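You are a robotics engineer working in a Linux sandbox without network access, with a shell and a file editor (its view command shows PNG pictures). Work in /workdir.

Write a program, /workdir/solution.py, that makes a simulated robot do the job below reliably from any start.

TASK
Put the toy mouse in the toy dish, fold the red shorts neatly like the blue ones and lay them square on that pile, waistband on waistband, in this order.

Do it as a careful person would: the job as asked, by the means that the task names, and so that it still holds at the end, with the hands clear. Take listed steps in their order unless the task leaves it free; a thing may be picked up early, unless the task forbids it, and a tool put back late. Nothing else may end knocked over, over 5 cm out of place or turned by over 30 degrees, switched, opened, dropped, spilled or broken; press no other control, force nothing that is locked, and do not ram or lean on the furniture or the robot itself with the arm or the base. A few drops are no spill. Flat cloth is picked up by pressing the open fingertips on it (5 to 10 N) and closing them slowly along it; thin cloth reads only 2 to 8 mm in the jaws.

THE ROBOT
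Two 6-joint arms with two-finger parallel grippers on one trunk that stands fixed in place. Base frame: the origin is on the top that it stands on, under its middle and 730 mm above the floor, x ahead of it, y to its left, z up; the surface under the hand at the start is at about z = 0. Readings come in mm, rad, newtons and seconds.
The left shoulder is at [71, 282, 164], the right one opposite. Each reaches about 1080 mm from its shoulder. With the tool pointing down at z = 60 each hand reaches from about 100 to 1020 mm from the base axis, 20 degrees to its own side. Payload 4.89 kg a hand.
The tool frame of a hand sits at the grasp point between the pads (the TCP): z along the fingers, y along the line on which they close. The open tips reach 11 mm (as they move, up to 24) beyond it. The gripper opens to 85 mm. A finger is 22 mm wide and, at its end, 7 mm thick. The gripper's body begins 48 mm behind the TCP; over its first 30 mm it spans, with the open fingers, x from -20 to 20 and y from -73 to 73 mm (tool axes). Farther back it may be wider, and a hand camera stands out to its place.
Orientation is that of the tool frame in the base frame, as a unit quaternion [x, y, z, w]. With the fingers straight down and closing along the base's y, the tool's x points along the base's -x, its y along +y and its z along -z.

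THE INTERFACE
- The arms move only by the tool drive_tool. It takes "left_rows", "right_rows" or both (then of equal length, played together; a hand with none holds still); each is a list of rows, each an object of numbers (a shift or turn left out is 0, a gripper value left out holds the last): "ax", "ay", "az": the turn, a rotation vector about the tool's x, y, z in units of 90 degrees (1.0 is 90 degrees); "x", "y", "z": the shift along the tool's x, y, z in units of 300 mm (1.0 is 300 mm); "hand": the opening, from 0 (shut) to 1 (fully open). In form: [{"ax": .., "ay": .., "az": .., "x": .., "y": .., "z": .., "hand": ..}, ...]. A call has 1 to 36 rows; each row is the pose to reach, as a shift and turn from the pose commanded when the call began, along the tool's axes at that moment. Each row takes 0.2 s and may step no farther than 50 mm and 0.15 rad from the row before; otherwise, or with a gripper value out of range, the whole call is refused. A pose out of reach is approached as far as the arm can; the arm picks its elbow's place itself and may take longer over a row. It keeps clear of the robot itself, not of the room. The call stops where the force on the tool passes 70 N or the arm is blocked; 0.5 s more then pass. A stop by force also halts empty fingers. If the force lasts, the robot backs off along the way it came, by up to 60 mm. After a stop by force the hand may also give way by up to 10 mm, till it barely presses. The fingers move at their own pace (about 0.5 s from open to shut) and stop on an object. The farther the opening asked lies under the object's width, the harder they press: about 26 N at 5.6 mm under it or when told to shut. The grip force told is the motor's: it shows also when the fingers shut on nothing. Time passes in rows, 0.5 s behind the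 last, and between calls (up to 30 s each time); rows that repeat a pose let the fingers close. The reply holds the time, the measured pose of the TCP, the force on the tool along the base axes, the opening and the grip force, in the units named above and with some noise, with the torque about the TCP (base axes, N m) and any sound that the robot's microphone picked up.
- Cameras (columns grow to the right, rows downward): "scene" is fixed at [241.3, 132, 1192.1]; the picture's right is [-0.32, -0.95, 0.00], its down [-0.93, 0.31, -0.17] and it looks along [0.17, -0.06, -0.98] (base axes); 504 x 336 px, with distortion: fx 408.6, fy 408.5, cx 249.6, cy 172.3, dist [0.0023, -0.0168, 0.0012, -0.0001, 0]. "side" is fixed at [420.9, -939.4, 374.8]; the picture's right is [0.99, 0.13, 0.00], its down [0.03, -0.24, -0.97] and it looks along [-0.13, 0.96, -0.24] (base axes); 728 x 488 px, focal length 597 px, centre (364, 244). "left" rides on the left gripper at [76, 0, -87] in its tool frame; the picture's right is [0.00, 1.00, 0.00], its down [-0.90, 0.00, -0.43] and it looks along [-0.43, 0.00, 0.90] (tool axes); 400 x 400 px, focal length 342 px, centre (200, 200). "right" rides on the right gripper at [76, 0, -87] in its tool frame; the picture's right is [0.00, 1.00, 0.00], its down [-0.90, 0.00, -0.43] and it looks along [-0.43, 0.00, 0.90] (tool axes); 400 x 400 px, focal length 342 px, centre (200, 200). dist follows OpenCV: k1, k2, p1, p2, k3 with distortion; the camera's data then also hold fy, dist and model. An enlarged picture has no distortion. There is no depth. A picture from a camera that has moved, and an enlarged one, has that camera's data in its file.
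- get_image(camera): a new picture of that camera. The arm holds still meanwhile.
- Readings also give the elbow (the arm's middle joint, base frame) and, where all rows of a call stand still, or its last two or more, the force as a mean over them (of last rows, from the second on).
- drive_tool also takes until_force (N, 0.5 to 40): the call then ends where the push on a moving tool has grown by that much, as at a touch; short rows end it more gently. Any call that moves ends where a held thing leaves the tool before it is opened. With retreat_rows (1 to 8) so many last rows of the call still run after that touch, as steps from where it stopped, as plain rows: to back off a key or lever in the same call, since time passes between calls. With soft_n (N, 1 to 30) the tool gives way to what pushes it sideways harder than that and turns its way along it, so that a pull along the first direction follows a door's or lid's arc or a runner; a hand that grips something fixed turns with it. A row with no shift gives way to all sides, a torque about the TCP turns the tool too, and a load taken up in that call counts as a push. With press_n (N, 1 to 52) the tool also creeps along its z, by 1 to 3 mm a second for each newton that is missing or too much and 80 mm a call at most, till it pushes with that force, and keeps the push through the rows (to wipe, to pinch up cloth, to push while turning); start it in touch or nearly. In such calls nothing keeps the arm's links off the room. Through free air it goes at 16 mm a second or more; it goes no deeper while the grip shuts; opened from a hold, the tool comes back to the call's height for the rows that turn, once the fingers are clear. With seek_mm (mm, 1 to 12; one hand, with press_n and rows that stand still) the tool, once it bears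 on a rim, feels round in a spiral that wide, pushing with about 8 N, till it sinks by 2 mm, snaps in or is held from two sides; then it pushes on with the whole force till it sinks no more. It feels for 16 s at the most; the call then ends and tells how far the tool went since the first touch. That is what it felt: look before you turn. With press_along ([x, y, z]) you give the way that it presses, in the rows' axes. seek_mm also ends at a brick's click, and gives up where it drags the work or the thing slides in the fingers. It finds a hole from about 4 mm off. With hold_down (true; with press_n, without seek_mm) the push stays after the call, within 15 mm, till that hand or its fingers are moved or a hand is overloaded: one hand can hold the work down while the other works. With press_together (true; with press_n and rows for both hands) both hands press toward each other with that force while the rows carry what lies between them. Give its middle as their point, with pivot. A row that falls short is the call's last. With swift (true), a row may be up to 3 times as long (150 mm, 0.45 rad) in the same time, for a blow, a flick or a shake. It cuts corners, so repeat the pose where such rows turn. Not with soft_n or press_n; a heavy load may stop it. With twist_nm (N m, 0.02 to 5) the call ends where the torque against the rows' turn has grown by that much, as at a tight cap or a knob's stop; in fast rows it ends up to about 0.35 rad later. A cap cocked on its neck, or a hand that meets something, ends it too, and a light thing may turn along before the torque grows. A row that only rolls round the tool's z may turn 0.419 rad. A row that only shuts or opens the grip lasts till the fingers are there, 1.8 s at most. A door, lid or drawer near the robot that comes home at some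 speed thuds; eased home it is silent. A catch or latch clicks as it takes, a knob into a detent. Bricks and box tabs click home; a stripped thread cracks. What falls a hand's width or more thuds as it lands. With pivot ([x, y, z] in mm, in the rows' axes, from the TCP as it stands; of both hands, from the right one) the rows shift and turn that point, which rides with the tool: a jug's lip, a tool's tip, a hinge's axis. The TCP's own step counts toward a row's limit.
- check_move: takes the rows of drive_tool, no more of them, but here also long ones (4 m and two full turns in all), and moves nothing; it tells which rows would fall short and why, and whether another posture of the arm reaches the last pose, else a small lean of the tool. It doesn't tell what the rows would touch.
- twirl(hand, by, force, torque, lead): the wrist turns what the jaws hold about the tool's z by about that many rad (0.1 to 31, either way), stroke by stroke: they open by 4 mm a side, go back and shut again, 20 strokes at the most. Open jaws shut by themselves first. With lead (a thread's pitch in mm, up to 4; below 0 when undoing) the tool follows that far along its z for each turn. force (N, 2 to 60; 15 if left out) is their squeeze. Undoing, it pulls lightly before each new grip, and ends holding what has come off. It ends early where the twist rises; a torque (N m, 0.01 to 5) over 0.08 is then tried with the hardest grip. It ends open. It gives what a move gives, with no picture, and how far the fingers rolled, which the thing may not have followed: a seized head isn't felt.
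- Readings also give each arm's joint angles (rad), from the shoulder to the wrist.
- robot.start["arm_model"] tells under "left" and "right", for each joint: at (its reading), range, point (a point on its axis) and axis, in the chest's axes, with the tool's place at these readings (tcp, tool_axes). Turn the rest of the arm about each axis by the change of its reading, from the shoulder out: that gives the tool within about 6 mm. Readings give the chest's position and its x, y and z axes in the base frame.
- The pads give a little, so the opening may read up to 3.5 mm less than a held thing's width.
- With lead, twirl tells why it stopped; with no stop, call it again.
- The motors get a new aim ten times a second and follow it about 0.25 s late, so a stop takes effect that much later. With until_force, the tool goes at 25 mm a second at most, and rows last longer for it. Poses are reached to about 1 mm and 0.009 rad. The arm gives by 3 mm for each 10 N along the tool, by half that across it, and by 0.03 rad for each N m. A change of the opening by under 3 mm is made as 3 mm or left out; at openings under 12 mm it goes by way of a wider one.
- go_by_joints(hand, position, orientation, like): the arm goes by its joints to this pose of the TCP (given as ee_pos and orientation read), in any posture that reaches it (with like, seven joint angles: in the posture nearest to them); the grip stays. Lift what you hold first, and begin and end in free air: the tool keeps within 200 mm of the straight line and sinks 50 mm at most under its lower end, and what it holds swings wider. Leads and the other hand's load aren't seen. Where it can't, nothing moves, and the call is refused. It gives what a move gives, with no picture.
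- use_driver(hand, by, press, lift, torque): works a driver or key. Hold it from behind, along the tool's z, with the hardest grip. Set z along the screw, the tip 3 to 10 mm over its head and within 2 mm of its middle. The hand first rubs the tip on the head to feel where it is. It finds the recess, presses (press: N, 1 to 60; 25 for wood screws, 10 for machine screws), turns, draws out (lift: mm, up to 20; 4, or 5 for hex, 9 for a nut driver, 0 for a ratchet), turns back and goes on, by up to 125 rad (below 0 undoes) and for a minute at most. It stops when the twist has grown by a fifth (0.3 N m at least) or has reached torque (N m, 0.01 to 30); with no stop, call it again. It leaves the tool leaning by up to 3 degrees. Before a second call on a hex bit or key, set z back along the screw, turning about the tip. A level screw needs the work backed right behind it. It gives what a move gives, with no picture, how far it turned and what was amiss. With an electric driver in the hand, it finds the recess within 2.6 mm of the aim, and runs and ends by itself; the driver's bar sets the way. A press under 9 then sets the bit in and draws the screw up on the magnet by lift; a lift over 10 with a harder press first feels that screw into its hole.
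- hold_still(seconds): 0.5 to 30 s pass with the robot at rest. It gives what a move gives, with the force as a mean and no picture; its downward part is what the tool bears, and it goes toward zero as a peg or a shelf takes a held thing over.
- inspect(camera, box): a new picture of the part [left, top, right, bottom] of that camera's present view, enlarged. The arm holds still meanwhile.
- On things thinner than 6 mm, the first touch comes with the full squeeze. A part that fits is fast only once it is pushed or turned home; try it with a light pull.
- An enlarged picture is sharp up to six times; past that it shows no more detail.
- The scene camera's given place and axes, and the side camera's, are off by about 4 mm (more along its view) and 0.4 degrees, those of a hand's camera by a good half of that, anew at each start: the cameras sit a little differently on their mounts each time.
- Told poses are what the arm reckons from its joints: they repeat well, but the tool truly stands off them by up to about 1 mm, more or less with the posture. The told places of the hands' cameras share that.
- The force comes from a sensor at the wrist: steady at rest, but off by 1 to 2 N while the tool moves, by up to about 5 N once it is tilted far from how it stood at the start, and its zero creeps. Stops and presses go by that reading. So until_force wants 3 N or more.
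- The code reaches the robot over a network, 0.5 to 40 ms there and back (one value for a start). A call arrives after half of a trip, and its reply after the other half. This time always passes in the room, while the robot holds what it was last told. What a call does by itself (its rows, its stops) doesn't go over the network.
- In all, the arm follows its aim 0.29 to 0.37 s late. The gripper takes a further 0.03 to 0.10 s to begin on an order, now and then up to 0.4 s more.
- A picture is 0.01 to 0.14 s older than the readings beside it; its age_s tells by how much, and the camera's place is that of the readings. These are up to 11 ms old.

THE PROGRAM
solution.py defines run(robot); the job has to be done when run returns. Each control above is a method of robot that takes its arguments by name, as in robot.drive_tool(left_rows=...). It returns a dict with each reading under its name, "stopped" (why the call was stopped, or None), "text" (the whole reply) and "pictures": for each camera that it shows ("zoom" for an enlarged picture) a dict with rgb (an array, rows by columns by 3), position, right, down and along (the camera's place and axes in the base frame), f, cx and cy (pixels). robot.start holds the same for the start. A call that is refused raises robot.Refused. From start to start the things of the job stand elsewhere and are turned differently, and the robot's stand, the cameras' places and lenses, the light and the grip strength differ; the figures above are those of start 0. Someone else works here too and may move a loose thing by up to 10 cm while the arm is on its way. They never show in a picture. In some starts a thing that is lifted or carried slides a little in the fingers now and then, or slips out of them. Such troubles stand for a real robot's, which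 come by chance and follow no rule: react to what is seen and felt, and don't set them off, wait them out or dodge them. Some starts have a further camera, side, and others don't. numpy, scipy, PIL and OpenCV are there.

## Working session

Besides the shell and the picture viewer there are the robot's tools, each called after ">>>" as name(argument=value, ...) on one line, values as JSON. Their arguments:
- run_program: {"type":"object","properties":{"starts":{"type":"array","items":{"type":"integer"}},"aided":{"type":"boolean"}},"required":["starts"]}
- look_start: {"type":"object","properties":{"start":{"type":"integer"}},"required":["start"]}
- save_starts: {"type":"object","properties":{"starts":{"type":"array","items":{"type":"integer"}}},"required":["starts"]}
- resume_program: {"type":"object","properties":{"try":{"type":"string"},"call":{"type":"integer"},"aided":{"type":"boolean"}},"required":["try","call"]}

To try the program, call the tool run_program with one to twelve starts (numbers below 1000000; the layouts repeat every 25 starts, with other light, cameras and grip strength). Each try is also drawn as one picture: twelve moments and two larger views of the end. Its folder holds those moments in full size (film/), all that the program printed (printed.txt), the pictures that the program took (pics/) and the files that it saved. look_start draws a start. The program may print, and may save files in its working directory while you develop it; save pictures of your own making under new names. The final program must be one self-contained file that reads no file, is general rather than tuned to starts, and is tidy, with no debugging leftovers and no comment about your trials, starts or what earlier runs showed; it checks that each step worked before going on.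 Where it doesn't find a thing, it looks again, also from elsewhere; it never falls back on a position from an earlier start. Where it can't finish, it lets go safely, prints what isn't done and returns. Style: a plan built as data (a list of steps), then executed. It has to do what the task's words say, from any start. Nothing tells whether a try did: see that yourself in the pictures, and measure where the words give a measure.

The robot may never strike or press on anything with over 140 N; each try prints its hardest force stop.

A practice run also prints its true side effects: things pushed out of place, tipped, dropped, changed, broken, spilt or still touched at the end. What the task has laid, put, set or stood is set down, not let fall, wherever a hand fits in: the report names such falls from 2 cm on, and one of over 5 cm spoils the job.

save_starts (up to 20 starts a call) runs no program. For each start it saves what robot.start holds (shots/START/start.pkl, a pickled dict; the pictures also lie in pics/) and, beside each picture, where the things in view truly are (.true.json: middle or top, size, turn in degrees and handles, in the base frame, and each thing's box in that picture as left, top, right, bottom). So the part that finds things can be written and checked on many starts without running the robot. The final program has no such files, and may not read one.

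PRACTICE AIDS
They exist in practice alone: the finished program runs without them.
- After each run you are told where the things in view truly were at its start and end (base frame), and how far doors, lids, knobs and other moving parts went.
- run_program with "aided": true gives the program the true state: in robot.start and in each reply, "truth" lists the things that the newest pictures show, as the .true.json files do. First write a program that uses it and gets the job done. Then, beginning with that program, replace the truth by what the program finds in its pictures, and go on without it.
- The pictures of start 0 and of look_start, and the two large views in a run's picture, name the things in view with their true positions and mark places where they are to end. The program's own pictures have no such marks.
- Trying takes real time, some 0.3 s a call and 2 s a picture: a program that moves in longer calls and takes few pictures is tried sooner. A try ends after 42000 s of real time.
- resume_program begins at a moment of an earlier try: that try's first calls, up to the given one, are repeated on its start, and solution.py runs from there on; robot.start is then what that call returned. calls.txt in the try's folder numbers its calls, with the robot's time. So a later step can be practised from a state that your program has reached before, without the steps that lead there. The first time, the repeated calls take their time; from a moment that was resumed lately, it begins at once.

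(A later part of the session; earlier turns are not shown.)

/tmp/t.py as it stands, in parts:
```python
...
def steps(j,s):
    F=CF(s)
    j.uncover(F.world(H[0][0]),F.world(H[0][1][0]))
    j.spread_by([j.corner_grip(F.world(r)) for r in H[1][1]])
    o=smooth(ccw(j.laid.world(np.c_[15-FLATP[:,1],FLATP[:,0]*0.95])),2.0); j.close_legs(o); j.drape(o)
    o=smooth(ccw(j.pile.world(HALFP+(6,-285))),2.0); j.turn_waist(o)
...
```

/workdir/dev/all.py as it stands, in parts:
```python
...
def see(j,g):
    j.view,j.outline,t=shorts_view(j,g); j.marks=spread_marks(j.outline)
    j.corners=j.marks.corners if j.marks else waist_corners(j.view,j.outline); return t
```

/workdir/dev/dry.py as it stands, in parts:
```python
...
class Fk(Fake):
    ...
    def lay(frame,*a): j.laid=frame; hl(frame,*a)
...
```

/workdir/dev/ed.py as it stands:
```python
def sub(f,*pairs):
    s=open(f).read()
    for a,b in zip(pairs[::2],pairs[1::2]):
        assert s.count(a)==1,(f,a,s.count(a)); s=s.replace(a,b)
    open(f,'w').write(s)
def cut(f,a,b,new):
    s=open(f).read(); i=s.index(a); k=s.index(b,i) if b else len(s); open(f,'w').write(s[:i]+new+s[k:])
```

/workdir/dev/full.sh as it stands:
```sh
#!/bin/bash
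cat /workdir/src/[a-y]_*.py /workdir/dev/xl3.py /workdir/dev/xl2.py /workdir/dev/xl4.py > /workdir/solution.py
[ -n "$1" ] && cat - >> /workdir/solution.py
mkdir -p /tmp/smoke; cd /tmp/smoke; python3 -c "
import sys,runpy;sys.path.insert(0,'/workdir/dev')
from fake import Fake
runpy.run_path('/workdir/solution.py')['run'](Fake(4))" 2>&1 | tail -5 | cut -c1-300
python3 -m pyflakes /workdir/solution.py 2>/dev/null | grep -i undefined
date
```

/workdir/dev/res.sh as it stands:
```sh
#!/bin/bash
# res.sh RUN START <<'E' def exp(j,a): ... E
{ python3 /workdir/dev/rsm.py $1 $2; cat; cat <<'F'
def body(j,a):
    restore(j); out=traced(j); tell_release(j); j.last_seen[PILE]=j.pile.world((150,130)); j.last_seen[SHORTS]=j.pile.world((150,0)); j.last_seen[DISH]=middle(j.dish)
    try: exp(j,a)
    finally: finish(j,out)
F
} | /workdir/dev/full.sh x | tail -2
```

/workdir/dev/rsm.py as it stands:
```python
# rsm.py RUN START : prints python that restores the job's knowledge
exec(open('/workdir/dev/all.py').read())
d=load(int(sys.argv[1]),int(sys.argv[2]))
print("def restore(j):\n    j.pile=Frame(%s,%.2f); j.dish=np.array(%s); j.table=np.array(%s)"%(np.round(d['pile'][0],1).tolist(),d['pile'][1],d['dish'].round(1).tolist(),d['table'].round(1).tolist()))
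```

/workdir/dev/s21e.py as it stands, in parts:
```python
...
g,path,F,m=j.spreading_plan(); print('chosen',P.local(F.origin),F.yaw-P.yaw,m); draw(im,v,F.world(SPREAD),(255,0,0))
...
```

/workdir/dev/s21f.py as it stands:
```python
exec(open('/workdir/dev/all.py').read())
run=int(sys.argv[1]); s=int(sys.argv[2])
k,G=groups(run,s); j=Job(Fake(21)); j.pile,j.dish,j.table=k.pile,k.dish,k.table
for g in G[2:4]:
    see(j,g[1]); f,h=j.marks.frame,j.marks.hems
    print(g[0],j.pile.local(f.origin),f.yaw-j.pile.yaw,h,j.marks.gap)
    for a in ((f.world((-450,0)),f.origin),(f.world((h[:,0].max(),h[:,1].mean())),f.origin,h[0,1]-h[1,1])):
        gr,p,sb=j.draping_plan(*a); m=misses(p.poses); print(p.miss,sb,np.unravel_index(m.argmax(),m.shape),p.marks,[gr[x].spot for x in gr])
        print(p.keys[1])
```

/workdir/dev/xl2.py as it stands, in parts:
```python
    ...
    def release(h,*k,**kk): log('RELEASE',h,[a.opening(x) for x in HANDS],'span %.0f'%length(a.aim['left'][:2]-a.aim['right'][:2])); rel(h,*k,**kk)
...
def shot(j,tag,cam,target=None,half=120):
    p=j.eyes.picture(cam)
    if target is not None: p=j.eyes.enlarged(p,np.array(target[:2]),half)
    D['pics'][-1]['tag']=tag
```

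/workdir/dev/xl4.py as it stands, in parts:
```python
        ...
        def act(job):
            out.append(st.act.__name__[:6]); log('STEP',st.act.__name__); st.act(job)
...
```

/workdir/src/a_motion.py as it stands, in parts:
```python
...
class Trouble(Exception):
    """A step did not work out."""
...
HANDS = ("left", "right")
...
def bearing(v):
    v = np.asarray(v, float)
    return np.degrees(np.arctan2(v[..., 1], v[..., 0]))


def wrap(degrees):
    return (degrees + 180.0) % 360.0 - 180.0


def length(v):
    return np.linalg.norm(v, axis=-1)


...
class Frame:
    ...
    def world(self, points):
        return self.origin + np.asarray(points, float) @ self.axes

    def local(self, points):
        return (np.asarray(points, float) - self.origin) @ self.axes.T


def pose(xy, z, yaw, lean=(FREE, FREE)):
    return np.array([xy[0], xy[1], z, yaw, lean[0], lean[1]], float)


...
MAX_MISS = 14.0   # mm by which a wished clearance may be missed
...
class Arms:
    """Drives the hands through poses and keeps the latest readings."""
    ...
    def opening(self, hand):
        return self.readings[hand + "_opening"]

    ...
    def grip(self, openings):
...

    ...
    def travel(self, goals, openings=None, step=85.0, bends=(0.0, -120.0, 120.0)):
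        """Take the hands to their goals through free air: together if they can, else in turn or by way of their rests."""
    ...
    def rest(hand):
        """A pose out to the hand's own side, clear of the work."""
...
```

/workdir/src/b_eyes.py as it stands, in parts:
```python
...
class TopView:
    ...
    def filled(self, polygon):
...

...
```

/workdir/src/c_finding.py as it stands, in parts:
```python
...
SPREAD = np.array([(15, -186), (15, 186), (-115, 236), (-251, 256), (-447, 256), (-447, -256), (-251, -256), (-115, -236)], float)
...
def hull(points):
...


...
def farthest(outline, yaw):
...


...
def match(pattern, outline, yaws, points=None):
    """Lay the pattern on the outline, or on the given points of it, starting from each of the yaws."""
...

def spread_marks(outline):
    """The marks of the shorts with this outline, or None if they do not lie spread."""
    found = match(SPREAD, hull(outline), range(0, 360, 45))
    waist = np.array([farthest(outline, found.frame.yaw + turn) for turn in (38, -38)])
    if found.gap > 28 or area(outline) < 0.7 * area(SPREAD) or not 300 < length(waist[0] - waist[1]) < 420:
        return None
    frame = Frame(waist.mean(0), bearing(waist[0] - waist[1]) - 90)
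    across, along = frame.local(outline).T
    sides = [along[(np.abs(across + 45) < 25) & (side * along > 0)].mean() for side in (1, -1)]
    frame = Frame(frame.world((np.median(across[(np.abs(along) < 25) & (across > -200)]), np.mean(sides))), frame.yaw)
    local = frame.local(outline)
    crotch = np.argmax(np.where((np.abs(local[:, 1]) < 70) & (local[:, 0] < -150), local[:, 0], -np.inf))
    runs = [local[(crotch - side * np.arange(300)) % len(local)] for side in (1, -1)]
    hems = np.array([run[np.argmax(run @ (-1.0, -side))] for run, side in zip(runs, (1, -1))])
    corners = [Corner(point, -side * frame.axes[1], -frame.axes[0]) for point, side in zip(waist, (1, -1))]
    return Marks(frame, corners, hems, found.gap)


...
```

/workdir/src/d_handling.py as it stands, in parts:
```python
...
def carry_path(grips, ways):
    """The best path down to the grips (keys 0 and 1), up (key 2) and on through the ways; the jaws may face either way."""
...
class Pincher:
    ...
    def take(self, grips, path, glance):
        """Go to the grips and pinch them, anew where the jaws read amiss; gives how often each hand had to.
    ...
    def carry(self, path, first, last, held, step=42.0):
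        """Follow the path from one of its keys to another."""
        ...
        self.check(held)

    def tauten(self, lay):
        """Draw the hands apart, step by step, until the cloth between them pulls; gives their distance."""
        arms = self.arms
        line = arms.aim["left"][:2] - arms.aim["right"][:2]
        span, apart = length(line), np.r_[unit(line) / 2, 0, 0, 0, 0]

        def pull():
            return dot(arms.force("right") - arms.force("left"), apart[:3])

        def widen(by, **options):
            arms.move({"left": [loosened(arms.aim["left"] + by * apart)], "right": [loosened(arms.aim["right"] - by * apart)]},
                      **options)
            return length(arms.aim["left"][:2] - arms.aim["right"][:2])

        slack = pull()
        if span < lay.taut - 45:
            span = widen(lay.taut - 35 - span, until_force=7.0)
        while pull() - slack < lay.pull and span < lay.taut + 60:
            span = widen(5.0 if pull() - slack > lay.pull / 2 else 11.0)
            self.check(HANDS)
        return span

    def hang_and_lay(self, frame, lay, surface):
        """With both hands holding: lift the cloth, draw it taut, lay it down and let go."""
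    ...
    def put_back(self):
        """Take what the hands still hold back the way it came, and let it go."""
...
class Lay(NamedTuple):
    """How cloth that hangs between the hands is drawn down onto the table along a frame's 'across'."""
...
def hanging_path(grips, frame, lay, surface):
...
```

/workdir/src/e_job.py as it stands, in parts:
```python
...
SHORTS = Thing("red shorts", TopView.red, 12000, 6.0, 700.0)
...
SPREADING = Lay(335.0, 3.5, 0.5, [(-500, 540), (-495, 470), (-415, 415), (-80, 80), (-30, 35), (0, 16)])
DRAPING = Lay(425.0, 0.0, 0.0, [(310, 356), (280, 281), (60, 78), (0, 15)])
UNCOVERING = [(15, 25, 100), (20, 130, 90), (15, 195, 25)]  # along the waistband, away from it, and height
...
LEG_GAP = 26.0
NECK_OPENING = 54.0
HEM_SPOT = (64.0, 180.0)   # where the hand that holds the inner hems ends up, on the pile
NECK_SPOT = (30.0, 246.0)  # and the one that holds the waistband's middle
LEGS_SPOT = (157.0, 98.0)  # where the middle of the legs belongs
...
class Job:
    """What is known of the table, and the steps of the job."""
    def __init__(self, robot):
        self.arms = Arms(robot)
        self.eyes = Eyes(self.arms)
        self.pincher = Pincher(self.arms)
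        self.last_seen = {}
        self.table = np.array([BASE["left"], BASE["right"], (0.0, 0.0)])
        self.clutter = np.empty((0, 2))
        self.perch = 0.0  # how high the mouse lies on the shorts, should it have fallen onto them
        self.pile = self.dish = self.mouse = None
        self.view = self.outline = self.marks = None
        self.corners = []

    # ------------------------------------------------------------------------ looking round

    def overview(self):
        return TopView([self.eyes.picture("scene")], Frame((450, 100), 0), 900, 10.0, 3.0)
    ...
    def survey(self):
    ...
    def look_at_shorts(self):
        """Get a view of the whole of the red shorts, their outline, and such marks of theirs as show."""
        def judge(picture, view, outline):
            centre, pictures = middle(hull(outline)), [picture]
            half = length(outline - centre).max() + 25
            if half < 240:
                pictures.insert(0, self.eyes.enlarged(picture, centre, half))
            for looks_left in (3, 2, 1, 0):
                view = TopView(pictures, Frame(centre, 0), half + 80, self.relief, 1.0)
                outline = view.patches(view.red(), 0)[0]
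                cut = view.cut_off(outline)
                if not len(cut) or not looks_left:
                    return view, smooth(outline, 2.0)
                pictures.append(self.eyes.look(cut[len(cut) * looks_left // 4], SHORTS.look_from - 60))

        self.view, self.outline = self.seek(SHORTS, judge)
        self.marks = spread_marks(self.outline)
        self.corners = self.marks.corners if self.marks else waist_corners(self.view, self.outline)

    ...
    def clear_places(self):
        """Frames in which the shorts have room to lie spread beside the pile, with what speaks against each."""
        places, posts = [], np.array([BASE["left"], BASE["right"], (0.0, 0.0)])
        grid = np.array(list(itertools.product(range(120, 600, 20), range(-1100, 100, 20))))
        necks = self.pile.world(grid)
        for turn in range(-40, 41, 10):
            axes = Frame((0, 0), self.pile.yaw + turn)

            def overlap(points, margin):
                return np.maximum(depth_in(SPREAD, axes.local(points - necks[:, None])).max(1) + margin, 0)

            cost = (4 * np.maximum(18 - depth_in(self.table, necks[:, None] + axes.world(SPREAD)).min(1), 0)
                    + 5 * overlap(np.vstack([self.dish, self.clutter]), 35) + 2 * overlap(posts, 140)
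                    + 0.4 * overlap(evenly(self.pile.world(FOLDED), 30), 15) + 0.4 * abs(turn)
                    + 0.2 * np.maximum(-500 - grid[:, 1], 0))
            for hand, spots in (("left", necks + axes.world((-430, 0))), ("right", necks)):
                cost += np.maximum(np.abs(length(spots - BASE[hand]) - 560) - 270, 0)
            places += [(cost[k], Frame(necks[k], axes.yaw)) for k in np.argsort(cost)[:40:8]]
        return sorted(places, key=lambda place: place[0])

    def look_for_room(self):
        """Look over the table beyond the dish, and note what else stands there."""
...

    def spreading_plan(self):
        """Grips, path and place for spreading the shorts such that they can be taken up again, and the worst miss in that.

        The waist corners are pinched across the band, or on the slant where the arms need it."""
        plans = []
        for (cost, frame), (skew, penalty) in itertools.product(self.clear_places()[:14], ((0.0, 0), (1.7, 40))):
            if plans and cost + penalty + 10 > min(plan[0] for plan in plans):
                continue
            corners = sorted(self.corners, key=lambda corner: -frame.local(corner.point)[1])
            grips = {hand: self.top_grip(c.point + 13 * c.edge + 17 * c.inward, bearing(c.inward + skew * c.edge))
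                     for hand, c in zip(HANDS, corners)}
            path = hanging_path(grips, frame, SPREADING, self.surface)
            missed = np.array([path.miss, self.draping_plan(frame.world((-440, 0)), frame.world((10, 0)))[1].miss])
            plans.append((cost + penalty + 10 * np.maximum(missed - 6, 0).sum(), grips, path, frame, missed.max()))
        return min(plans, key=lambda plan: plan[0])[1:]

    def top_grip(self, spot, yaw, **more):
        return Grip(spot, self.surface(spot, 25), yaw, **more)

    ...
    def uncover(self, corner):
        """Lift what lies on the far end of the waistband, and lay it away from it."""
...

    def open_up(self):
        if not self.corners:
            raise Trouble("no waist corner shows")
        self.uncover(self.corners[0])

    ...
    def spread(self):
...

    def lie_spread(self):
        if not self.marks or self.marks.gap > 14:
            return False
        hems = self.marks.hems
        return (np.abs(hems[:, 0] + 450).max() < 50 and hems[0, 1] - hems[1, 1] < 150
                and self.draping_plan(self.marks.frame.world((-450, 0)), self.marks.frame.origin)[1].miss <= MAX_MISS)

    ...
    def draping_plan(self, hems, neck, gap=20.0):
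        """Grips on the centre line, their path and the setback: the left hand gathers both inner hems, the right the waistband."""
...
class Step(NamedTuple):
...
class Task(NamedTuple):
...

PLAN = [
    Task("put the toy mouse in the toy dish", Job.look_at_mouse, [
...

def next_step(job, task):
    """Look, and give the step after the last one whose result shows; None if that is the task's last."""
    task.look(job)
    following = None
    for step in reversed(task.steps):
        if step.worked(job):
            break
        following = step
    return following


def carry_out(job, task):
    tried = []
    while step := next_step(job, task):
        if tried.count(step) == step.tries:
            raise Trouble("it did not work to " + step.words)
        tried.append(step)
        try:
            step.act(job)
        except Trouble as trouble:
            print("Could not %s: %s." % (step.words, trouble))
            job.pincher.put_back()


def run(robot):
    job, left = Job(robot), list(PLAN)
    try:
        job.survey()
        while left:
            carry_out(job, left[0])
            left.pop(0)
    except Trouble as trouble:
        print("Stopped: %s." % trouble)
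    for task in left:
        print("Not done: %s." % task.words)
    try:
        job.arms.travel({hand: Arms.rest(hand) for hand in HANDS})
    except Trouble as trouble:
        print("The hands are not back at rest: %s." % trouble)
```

View /workdir/v/a.png

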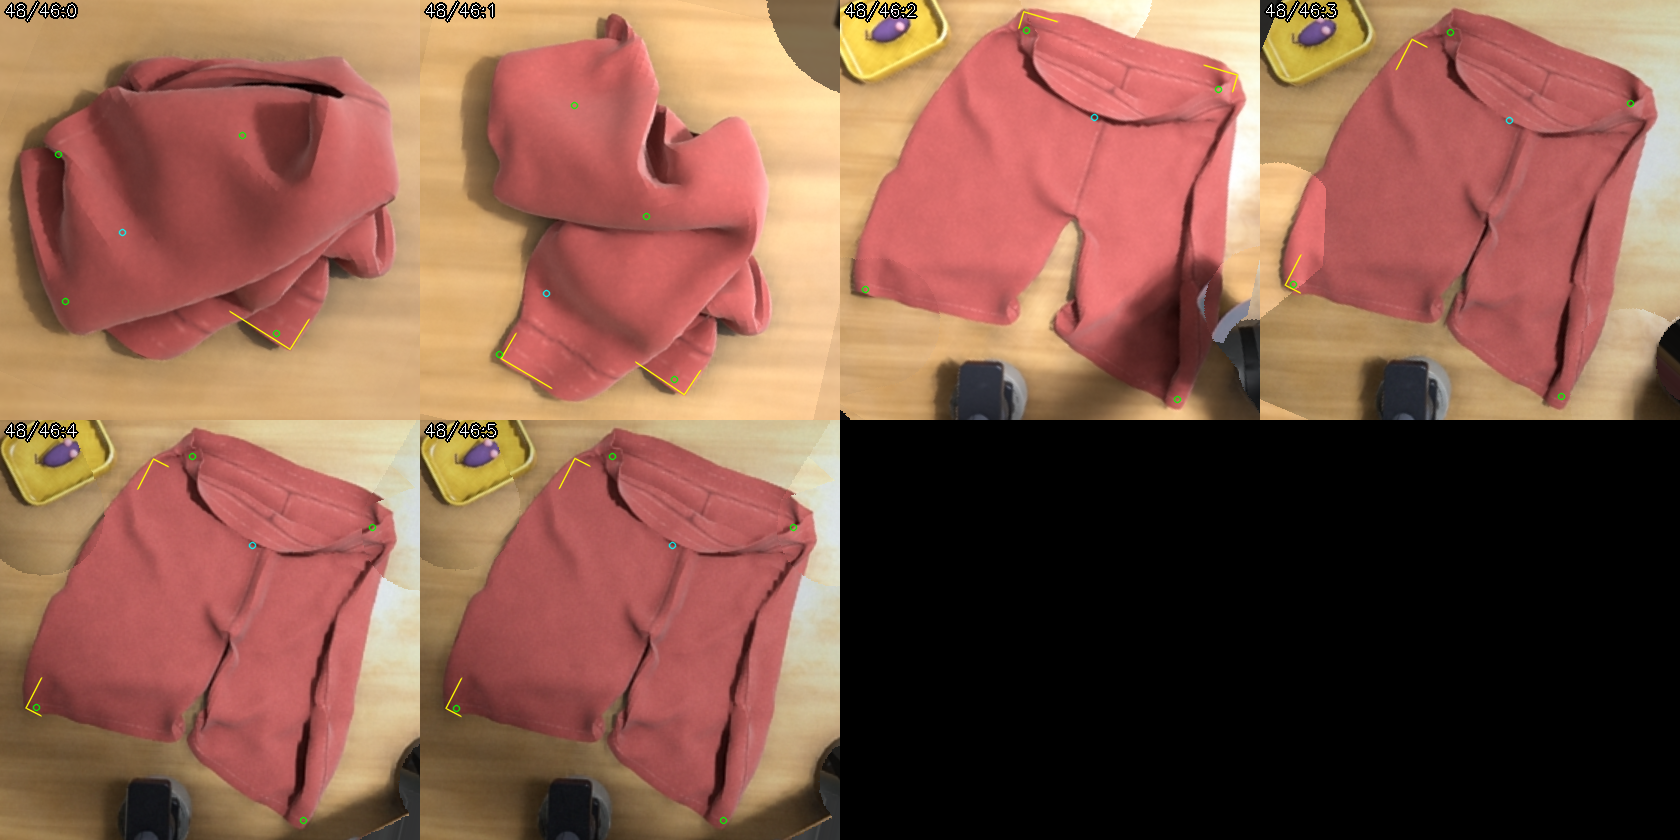

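```bash
cd /workdir && python3 - <<'E'
import sys; sys.path.insert(0,'dev')
from ed import *
sub('src/c_finding.py',
'''def spread_marks(outline):
    """The marks of the shorts with this outline, or None if they do not lie spread."""
    found = match(SPREAD, hull(outline), range(0, 360, 45))
''','''def spread_marks(outline, yaw):
    """The marks of the shorts with this outline, or None if they do not lie spread with the waist roughly toward yaw."""
    found = match(SPREAD, hull(outline), [yaw - 25, yaw + 25])
    if abs(wrap(found.frame.yaw - yaw)) > 55:
        return None
''')
sub('src/e_job.py',"self.marks = spread_marks(self.outline)","self.marks = spread_marks(self.outline, self.pile.yaw)",
"+ 2 * overlap(posts, 140)","+ 2 * overlap(posts, 140) + 5 * overlap(posts, 120)")
sub('dev/all.py',"spread_marks(j.outline)","spread_marks(j.outline,j.pile.yaw)")
E
python3 dev/s21f.py 48 46 | head -12; python3 dev/s21e.py 48 46; cat dev/plc.py; python3 dev/plc.py $(seq 0 24) 2>&1 | cut -c1-150
```

```text
spread [ 168.5 -984.7] -16.62529236634139 [[-438.4   39.4]
 [-430.5  -23.5]] 7.749400570648577
1.4357760424802564 170.0 (np.int64(23), np.int64(6)) [ 0  2  3  4  8 11 12 15 18 21 23 25 29 31] [array([109.1, -66.8]), array([ 509.7, -167.6])]
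[[ 109.1  -66.8    0.    75.9   -4.7    0.9]
 [ 509.7 -167.6    0.    75.9    0.     0. ]]
1.5126085429011482 170.0 (np.int64(23), np.int64(6)) [ 0  2  3  4  8 11 12 15 18 21 23 25 29 31] [array([129.9, -64.3]), array([ 509.7, -167.4])]
[[ 129.9  -64.3    0.    74.8   -0.1    0. ]
 [ 509.7 -167.4    0.    74.8    0.     0. ]]
close_legs [ 158.9 -991.8] -22.226882374170323 [[-441.     5.6]
 [-437.8  -12.9]] 15.913520544889694
2.5934297682192238 170.0 (np.int64(2), np.int64(3)) [ 0  2  3  4  8 11 12 15 18 21 23 25 29 31] [array([112. , -34.6]), array([ 500.7, -174. ])]
[[ 112.   -34.6    0.    70.3  -11.1    3.7]
[310.1 805.9] 2.49889025452446 [[ 221.9 -900.4]]
exec(open('/workdir/dev/dry.py').read().split("if __name__")[0])
import time
for s in map(int,sys.argv[1:]):
    j=stub(s); put(j,1,CF(s)); t=time.time()
    if s==21 and os.environ.get('T21'): j.table=j.pile.world([(426,271),(-480,300),(-500,-1240),(325,-1240)])
    g,p,F,_=j.spreading_plan(); print(s,j.pile.local(F.origin).round(),round(F.yaw-j.pile.yaw),'miss %.0f'%p.miss,'%.0fs'%(time.time()-t),flush=True)
0 [ 300. -320.] -10 miss 2 1s
1 [ 260. -180.] 30 miss 2 2s
2 [320.  20.] 0 miss 2 1s
3 [ 420. -240.] 0 miss 2 2s
4 [ 380. -240.] 0 miss 0 1s
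5 [ 380. -280.] -10 miss 5 1s
6 [ 360. -220.] 0 miss 1 1s
7 [ 300. -160.] 0 miss 2 1s
8 [ 180. -260.] 0 miss 1 1s
9 [ 300. -340.] 0 miss 1 1s
10 [ 300. -300.] 0 miss 0 1s
11 [ 380. -260.] 0 miss 2 2s
12 [ 420. -280.] 0 miss 2 1s
13 [ 400. -220.] 0 miss 1 1s
14 [ 400. -140.] 0 miss 3 2s
15 [ 400. -180.] 0 miss 1 1s
16 [ 380. -180.] -10 miss 2 1s
17 [ 400. -280.] 0 miss 2 1s
18 [ 300. -220.] 0 miss 0 1s
19 [ 260. -340.] 0 miss 0 1s
20 [ 440. -180.] 0 miss 3 2s
21 [  160. -1040.] -30 miss 8 3s
22 [ 300. -300.] 0 miss 0 1s
23 [ 120. -160.] -10 miss 0 1s
24 [ 260. -320.] 0 miss 0 2sTraceback (most recent call last):
  File "/workdir/dev/s21e.py", line 17, in <module>
    j.eyes.look=lambda *a:room; j.look_for_room(); T.append(j.table.copy())
                                ~~~~~~~~~~~~~~~^^
  File "<string>", line 1280, in look_for_room
  File "/workdir/dev/s21e.py", line 17, in <lambda>
    j.eyes.look=lambda *a:room; j.look_for_room(); T.append(j.table.copy())
                          ^^^^
NameError: name 'room' is not defined
```

```bash
cd /workdir && PX=300 python3 dev/last.py 6 38:6 36:14 38:10 32:7 32:14 46:21 41:7 41:6 41:10 41:2 41:17 41:30; for r in 038_start6 036_start14 038_start10 032_start7 032_start14 046_start21 041_start7; do echo $r; cat runs/$r/printed.txt | cut -c1-200; done
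```

```text
038_start6
Stopped: it did not work to bring both waist corners into view.
Not done: fold the red shorts onto the pile.
move_m open_u (l4.8) spread (l4.5 r3.6) close_ (l2.4) drape (l3.9 r9.6) (r9.3) (r6.3) turn_w (l7.2 r9.6) open_u (l6.3)
L6 r -93..253 w -185..119 t248
real 2250 s
036_start14
Could not bring both waist corners into view: no waist corner shows.
Stopped: it did not work to bring both waist corners into view.
Not done: fold the red shorts onto the pile.
move_m open_u (l4.8) spread (l4.4 r3.6) close_ (l2.5) drape (l4.0 r8.0) (r6.8) turn_w (l4.8 r8.4) open_u
L14 r -15..318 w -3..269 t220
real 1164 s
038_start10
Could not turn the waist over onto the legs: no clear way for the arms.
Could not turn the waist over onto the legs: a move ended short (out of reach).
Could not bring both waist corners into view: no waist corner shows.
Stopped: a move ended short (out of reach).
Not done: fold the red shorts onto the pile.
move_m open_u (l2.3) spread (l4.0 r4.8) close_ (l2.7) drape (l4.0 r6.7) turn_w (l4.4 r4.4) turn_w (l5.2 r5.2) open_u
L10 r -12..285 w -259..199 t238
real 2064 s
032_start7
drape own 278,210 298,211 204,-237 177,-192 neck 12,-241 top 69 open 0.48
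end own 280,210 304,211 187,225 142,161 neck 23,264 top 109 open 0.28
real 1577 s
032_start14
drape own 227,-15 292,187 199,-255 158,-298 neck 8,-244 top 71 open 0.53
end own 217,-29 298,165 123,128 175,235 neck 22,272 top 90 open 0.29
real 1608 s
046_start21
Could not carry the mouse to the dish: a move ended short (stopped in row 17 (left hand): the held thing left the tool; the commanded pose is now the measured one).
Could not lay the shorts leg on leg in line with the pile: no clear way for the arms.
Could not bring both waist corners into view: no waist corner shows.
Stopped: it did not work to bring both waist corners into view.
Not done: fold the red shorts onto the pile.
move_m move_m open_u (l2.9) spread (l5.0 r4.3) drape (l4.3 r8.3) (r6.8) open_u
L21 r -66..419 w -1117..-863 t243
real 699 s
041_start7
move_m open_u (l4.4) spread (l4.4 r4.1) close_ (l2.4) drape (l4.1 r7.1) turn_w (l4.8 r4.8) [4.8 4.8] [4.8 4.8]
L7 r -7..312 w 7..272 t200
real 1889 s
```

View /workdir/v/a.png

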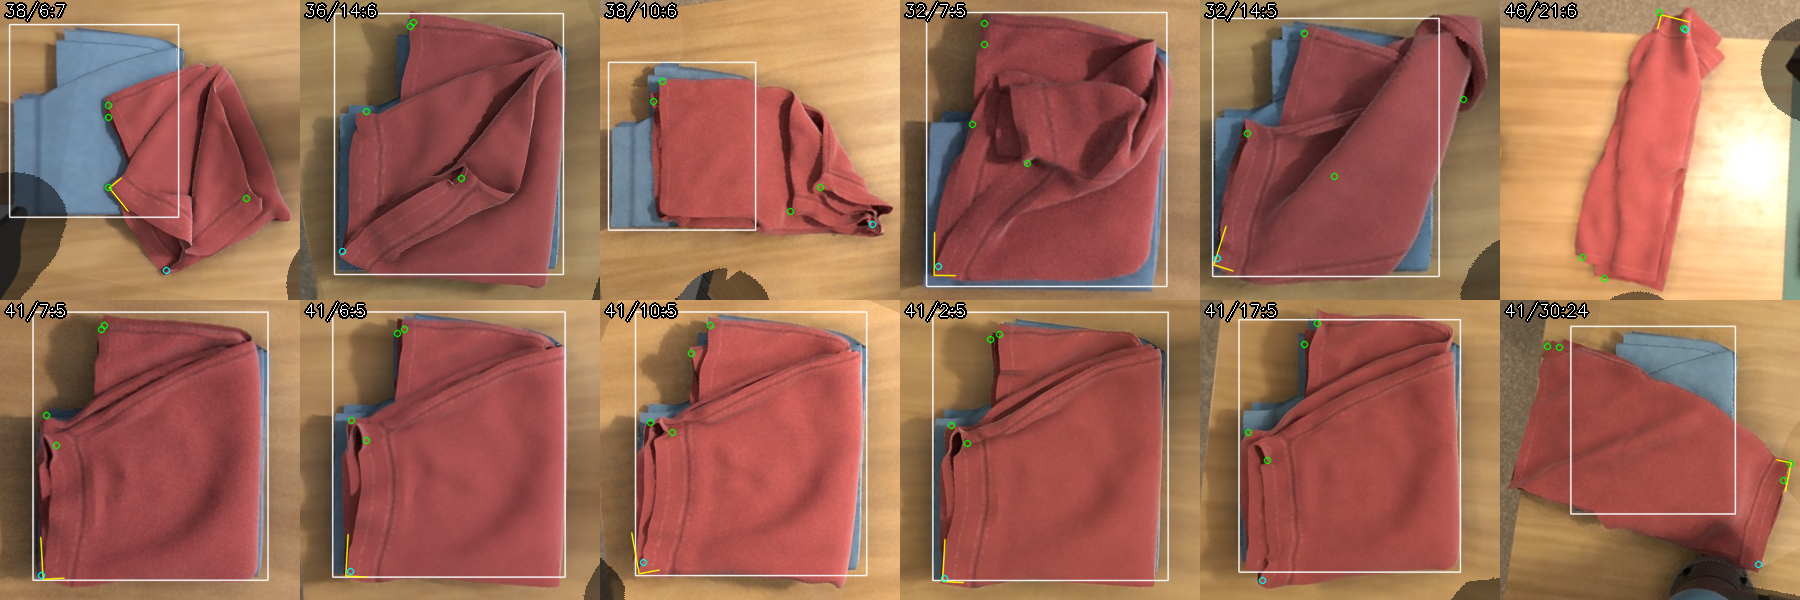

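```bash
cd /workdir && dev/res.sh 41 7 <<'E'
def exp(j,a):
    P=j.pile
    for spot,yaw,op in (((255,170),0,24.),((255,120),90,32.),((170,-205),0,24.),((185,-150),90,32.),((150,100),0,24.),((90,150),0,20.),((120,-120),0,42.)):
        g=j.top_grip(P.world(spot),P.yaw+yaw,opening=op)
        way=[pose(g.spot,g.height+60,g.yaw),pose(g.spot,g.height+12,g.yaw)]
        paths={h:carry_path({h:g},{h:way}) for h in HANDS}; h=min(HANDS,key=lambda h:paths[h].cost)
        j.pincher.pinch_anew=lambda *a:0
        try:
            j.pincher.take({h:g},paths[h],lambda h:None)
            j.pincher.carry(paths[h],2,3,[h]); print(spot,op,a.opening(h)); shot(j,'%s %d'%(spot,op),h)
            j.pincher.carry(paths[h],3,4,[h])
        except Trouble as t: print(spot,op,t)
        j.pincher.release([h])
    j.look_at_shorts()
E
```

```text
real 3 s
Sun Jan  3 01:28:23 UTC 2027
```

>>> resume_program(try="041_start7", call=109, aided=true)

```text
start 7: the program ran to its end; ended at 251 s after 70 calls; force stops 0; side effects: none; picture: runs/049_start7/film.png
truly, at the start (base frame, mm): toy mouse middle [779.0, 299.0, 45.0], turned 83.0 degrees; toy dish top [285.0, -175.0, 4.0], turned 74.0 degrees; red shorts middle [364.0, 177.0, 34.0], its own corners (two of the hem, then the upper outer ends) [[382.0, 134.0, 1.0], [481.0, 219.0, 1.0], [419.0, 302.0, 5.0], [284.0, 235.0, 2.0]], the middle of its top edge [412.0, 238.0, 1.0], 18% lying open; folded blue shorts middle [748.0, 327.0, 24.0], turned -41.0 degrees; folded blue shorts middle [745.0, 306.0, 8.0], turned -43.0 degrees; toy dish middle [285.0, -175.0, 15.0], turned 74.0 degrees
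truly, at the end (base frame, mm): toy mouse middle [287.0, -173.0, 17.0], turned -106.0 degrees; toy dish top [285.0, -175.0, 4.0], turned 74.0 degrees; red shorts middle [632.0, 207.0, 22.0], its own corners (two of the hem, then the upper outer ends) [[892.0, 276.0, 34.0], [884.0, 288.0, 47.0], [544.0, 10.0, 29.0], [506.0, 21.0, 1.0]], the middle of its top edge [402.0, 122.0, 26.0], 46% lying open
(255, 170) 24.0 2.0
(255, 120) 32.0 2.0
(170, -205) 24.0 2.7
(185, -150) 32.0 2.4
(150, 100) 24.0 2.4
(90, 150) 20.0 the left hand has no hold of the shorts
(120, -120) 42.0 8.2
(l2.0) (l2.0) (l2.7) (l2.4) (l2.4) (l0.0) (l8.5)
L7 r 11..311 w -262..201 t250
real 1205 s
```

```bash
cd /workdir && python3 - <<'E'
import sys; sys.path.insert(0,'dev')
from ed import *
f='src/e_job.py'
cut(f,"    def spreading_plan(self):","    def top_grip(",'''    def spreading_plan(self, pairs, lay):
        """Grips, path and place for laying the shorts out such that they can be taken up again, and the worst miss in that.

        pairs lists the pairs of grips to choose from, each with what speaks against it."""
        plans = []
        for (cost, frame), (penalty, pair) in itertools.product(self.clear_places()[:14], pairs):
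            if plans and cost + penalty + 10 > min(plan[0] for plan in plans):
                continue
            grips = dict(zip(HANDS, sorted(pair, key=lambda grip: -frame.local(grip.spot)[1])))
            path = hanging_path(grips, frame, lay, self.surface)
            missed = np.array([path.miss, self.draping_plan(frame.world((-440, 0)), frame.world((10, 0)))[1].miss])
            plans.append((cost + penalty + 10 * np.maximum(missed - 6, 0).sum(), grips, path, frame, missed.max()))
        return min(plans, key=lambda plan: plan[0])[1:]

    def lay_out(self, pairs, lay):
        """Take the shorts up with both hands, let them hang and lay them out on free table."""
        grips, path, frame, miss = self.spreading_plan(pairs, lay)
        if miss > MAX_MISS - 3:
            self.look_for_room()
            grips, path, frame, miss = self.spreading_plan(pairs, lay)
        self.pincher.take(grips, path, self.glance)
        self.heaped, self.last_seen[SHORTS] = False, frame.world((-220, 0))
        self.pincher.hang_and_lay(frame, lay, self.surface)

''')
cut(f,"    def open_up(self):","    def lie_spread(self):",'''    def shake_out(self):
        """Lay the shorts out by the top layer at two far points; those that trailed the last time are their own corners."""
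        inner = cv2.erode(np.uint8(self.view.filled(self.outline)), cv2.getStructuringElement(cv2.MORPH_ELLIPSE, (41, 41)))
        points, pairs = self.view.ground[inner > 0], []
        for turn in (0, 35, -35, 70, -70, 120, -120, 180):
            spots = np.array([farthest(points, self.pile.yaw + 180 + turn + side) for side in (48, -48)])
            if length(spots[0] - spots[1]) > 150:
                yaw = bearing(spots[0] - spots[1]) + 90
                pairs.append((abs(turn), [self.top_grip(spot, yaw, opening=TOP_LAYER_OPENING) for spot in spots]))
        self.lay_out(pairs, SHAKING)

    def open_up(self):
        if self.heaped and self.corners and self.uncoverings < 2:
            self.uncoverings += 1
            self.uncover(self.corners[0])
        else:
            self.shake_out()

    def waist_shows(self):
        """Whether two waist corners show, and farther apart than on doubled shorts once these have left their heap."""
        return len(self.corners) == 2 and (self.heaped or length(self.corners[0].point - self.corners[1].point) > 240)

    def spread(self):
        """The waist corners are pinched across the band, or on the slant where the arms need it."""
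        self.lay_out([(penalty, [self.top_grip(c.point + 13 * c.edge + 17 * c.inward, bearing(c.inward + skew * c.edge))
                                 for c in self.corners]) for skew, penalty in ((0.0, 0), (1.7, 40))], SPREADING)

''')
sub(f,"""        self.corners = []

""","""        self.corners = []
        self.heaped = True  # until both hands have lifted the shorts
        self.uncoverings = 0

""",
"DRAPING = Lay(","SHAKING = SPREADING._replace(taut=500.0, pull=2.5)\nDRAPING = Lay(",
"NECK_OPENING = 54.0\n","NECK_OPENING = 54.0\nTOP_LAYER_OPENING = 30.0\n")
cut(f,"PLAN = [","def next_step",'''CARRY_MOUSE = Step("carry the mouse to the dish", Job.move_mouse, Job.mouse_is_in_dish, 6)
PLAN = [
    Task("put the toy mouse in the toy dish", Job.look_at_mouse, [CARRY_MOUSE]),
    Task("fold the red shorts onto the pile", Job.look_at_shorts, [
        Step("bring both waist corners into view", Job.open_up, Job.waist_shows, 14),
        Step("spread the shorts by their waistband", Job.spread, Job.lie_spread, 9),
        Step("draw the legs together", Job.close_legs, Job.legs_lie_close, 8),
        Step("lay the shorts leg on leg in line with the pile", Job.drape, Job.lie_in_line, 6),
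        Step("draw the legs up onto the pile", Job.draw_legs_up, Job.legs_lie_on_pile, 6),
        Step("turn the waist over onto the legs", Job.turn_waist, Job.lie_folded, 4)]),
    Task("make sure that the mouse is still in the dish", Job.look_at_mouse, [CARRY_MOUSE]),
]
MISHAPS = (Trouble, ValueError, IndexError, ZeroDivisionError, cv2.error)  # odd outlines may leave nothing to measure


''')
cut(f,"def carry_out(","",'''def carry_out(job, task):
    """Take the step that the table calls for until the task is done; it is not begun anew once its last step is spent."""
    tried = []
    while step := next_step(job, task):
        for needed in (step, task.steps[-1]):
            if tried.count(needed) == needed.tries:
                raise Trouble("it did not work to " + needed.words)
        tried.append(step)
        try:
            step.act(job)
        except MISHAPS as mishap:
            print("Could not %s: %s." % (step.words, mishap))
            job.pincher.put_back()


def run(robot):
    job, left = Job(robot), list(PLAN)
    try:
        job.survey()
        while left:
            carry_out(job, left[0])
            left.pop(0)
    except MISHAPS as mishap:
        print("Stopped: %s." % mishap)
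    for task in left:
        print("Not done: %s." % task.words)
    try:
        job.arms.travel({hand: Arms.rest(hand) for hand in HANDS})
    except Trouble as trouble:
        print("The hands are not back at rest: %s." % trouble)
''')
sub('src/d_handling.py',"until_force=7.0)","until_force=2 * lay.pull)")
E
cat dev/dry.py dev/fake.py; dev/res.sh 41 7 <<'E'
def exp(j,a):
    j.heaped=False
    PLAN[1].steps[2:]=[]
    carry_out(j,PLAN[1])
E
```

```text
# kinematic dry run of the cloth steps with outlines of a real try, moved into each layout
exec(open('/workdir/dev/all.py').read())
import time,traceback
class Fk(Fake):
    def drive_tool(s,**k):
        r=Fake.drive_tool(s,**k)
        for h in HANDS:
            r[h+'_ft_force']=[0,0,7. if 'press_n' in k else 0.]
            if r[h+'_opening']<1: r[h+'_opening']=s.st[h+'_opening']=5.
        return r
def samples():
    f='/workdir/dev/samples.pkl'
    if os.path.exists(f): return pickle.load(open(f,'rb'))
    j,G=groups(38,15); out=[]; F=CF(15)
    for n,(step,g,_) in enumerate(G):
        see(j,g); fr=F if n<2 else j.marks.frame if n<4 else j.pile
        out.append((fr.local(j.outline),[(fr.local(c.point),fr.axes@c.edge,fr.axes@c.inward) for c in j.corners]))
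    pickle.dump(out,open(f,'wb')); return out
S=samples()
def put(j,n,F):
    o,cs=S[n]; j.outline=F.world(o); j.marks=spread_marks(j.outline) if n in(2,3) else None
    j.corners=[Corner(F.world(p),e@F.axes,i@F.axes) for p,e,i in cs]
def dry(s,steps):
    j=stub(s); j.arms.robot.__class__=Fk; j.glance=lambda h:None; j.check_pile=lambda:None; j.overview=lambda:None; out=[]
    if s==21: j.table=j.pile.world([(426,271),(-480,300),(-500,-1240),(325,-1240)])
    tk=j.pincher.take; fo=j.arms.follow; worst=[0]
    def take(g,p,*a,**k): out.append('w%.0f | %s m%.0f'%(worst[0],''.join(h[0] for h in g),p.miss)); worst[0]=0; return tk(g,p,*a,**k)
    def follow(p,*a,**k): worst[0]=max(worst[0],misses(np.array(p)[1:]).max()); return fo(p,*a,**k)
    j.pincher.take=take; j.arms.follow=follow; j.pincher.tauten=lambda lay: lay.taut
    hl=j.pincher.hang_and_lay
    def lay(frame,*a): j.laid=frame; hl(frame,*a)
    j.pincher.hang_and_lay=lay; t=time.time()
    try: steps(j,s)
    except Exception as e: out.append('FAIL '+repr(e)[:70]+str([f.name for f in traceback.extract_tb(e.__traceback__)][2:]))
    print(s,*out,'w%.0f %.0fs'%(worst[0],time.time()-t),flush=True)
def whole(j,s):
    put(j,0,CF(s)); j.uncover(j.corners[0]); put(j,1,CF(s)); j.spread(); F=Frame(j.laid.world((10,0)),j.laid.yaw)
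    put(j,2,F); j.close_legs(); put(j,3,F); j.drape()
    sb=HEM_SPOT[1]-j.pile.local(j.laid.origin)[1]
    if sb>1: print('setback',sb,j.pile.local(F.origin),F.yaw-j.pile.yaw); put(j,4,Frame(j.pile.world((0,-sb)),j.pile.yaw)); print(j.lie_in_line(),j.legs_lie_on_pile()); j.draw_legs_up()
    put(j,4,j.pile); j.turn_waist()
if __name__=='__main__' and sys.argv[0].endswith('dry.py'):
    for s in map(int,sys.argv[1:]): dry(s,whole)
"kinematic stand-in for the robot: checks row limits, counts time"
import numpy as np,pickle
from scipy.spatial.transform import Rotation as Rot
class Fake:
    class Refused(Exception): pass
    def __init__(s,n):
        s.start=pickle.load(open(f'/workdir/shots/{n}/start.pkl','rb')); s.st={k:v for k,v in s.start.items() if k!='pictures'}; s.log=[]
    def drive_tool(s,**k):
        n=0
        for h in('left','right'):
            rows=k.get(h+'_rows')
            if not rows: continue
            n=len(rows); assert n<=36
            p=np.array(s.st[h+'_ee_pos']); R=Rot.from_quat(s.st[h+'_orientation']); lp=np.zeros(3); lr=Rot.identity(); m=3 if k.get('swift') else 1
            for r in rows:
                d=np.array([r.get(c,0) for c in 'xyz'])*300; q=Rot.from_rotvec(np.array([r.get('a'+c,0) for c in 'xyz'])*np.pi/2)
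                assert np.linalg.norm(d-lp)<=50*m and (lr.inv()*q).magnitude()<=0.15*m,(np.linalg.norm(d-lp),(lr.inv()*q).magnitude())
                lp,lr=d,q
                if 'hand' in r: s.st[h+'_opening']=r['hand']*85
            s.st[h+'_ee_pos']=p+R.apply(lp); s.st[h+'_orientation']=(R*lr).as_quat()
        s.st['time_s']+=0.2*n+0.5
        return dict(s.st,stopped=None)
    def get_image(s,camera): return dict(pictures={camera:s.start['pictures'][camera]})
real 3 s
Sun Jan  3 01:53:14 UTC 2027
```

>>> resume_program(try="041_start7", call=109, aided=true)

```text
start 7: the program ran to its end; ended at 806 s after 347 calls; force stops 0; side effects: none; picture: runs/050_start7/film.png
truly, at the start (base frame, mm): toy mouse middle [779.0, 299.0, 45.0], turned 83.0 degrees; toy dish top [285.0, -175.0, 4.0], turned 74.0 degrees; red shorts middle [364.0, 177.0, 34.0], its own corners (two of the hem, then the upper outer ends) [[382.0, 134.0, 1.0], [481.0, 219.0, 1.0], [419.0, 302.0, 5.0], [284.0, 235.0, 2.0]], the middle of its top edge [412.0, 238.0, 1.0], 18% lying open; folded blue shorts middle [748.0, 327.0, 24.0], turned -41.0 degrees; folded blue shorts middle [745.0, 306.0, 8.0], turned -43.0 degrees; toy dish middle [285.0, -175.0, 15.0], turned 74.0 degrees
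truly, at the end (base frame, mm): toy mouse middle [287.0, -173.0, 17.0], turned -106.0 degrees; toy dish top [285.0, -175.0, 4.0], turned 74.0 degrees; red shorts middle [336.0, 303.0, 23.0], its own corners (two of the hem, then the upper outer ends) [[293.0, 315.0, 43.0], [334.0, 513.0, 4.0], [355.0, 361.0, 2.0], [360.0, 192.0, 1.0]], the middle of its top edge [323.0, 300.0, 1.0], 25% lying open
Could not bring both waist corners into view: the right hand has no hold of the shorts.
open_u (l2.4 r2.7) open_u (l2.4 r4.1) open_u (l2.4 r2.4) open_u (l4.1 r2.7) spread (l3.7 r4.1) open_u (l3.1 r6.8) open_u (l3.1 r4.4) open_u (l3.7 r6.5) open_u (l2.7 r2.7) open_u (l2.0 r2.7) open_u (l5.4 r4.1) open_u (l2.4 r3.1) open_u (l3.1 r3.1) open_u (l2.4 r3.7) open_u (l4.4 r8.5)
L7 r -294..-19 w -277..22 t806
FAILED Trouble('it did not work to bring both waist corners into view') ['exp', 'carry_out']
real 2862 s
```

```bash
cd /workdir && FROM=0 PX=400 python3 dev/last.py 4 50:7; grep -E "RELEASE" runs/050_start7/log.txt | cut -c1-120
```

```text
RELEASE ('left', 'right') [2.4, 2.7] span 458
RELEASE ('left', 'right') [2.4, 4.1] span 355
RELEASE ('left', 'right') [2.7, 2.4] span 387
RELEASE ('left', 'right') [2.4, 2.7] span 452
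RELEASE ('left', 'right') [3.7, 4.1] span 405
RELEASE ('left', 'right') [3.1, 6.8] span 458
RELEASE ('left', 'right') [2.7, 4.1] span 499
RELEASE ('left', 'right') [3.1, 3.1] span 463
RELEASE ('left', 'right') [2.7, 2.7] span 466
RELEASE ('left', 'right') [2.0, 2.7] span 495
RELEASE ('left', 'right') [5.1, 3.7] span 443
RELEASE ('left', 'right') [2.4, 2.4] span 511
RELEASE ('left', 'right') [3.1, 3.1] span 489
RELEASE ('left', 'right') [2.4, 4.1] span 462
RELEASE ('left', 'right') [4.4, 0.0] span 310
RELEASE ('left', 'right') [45.6, 46.2] span 310
```

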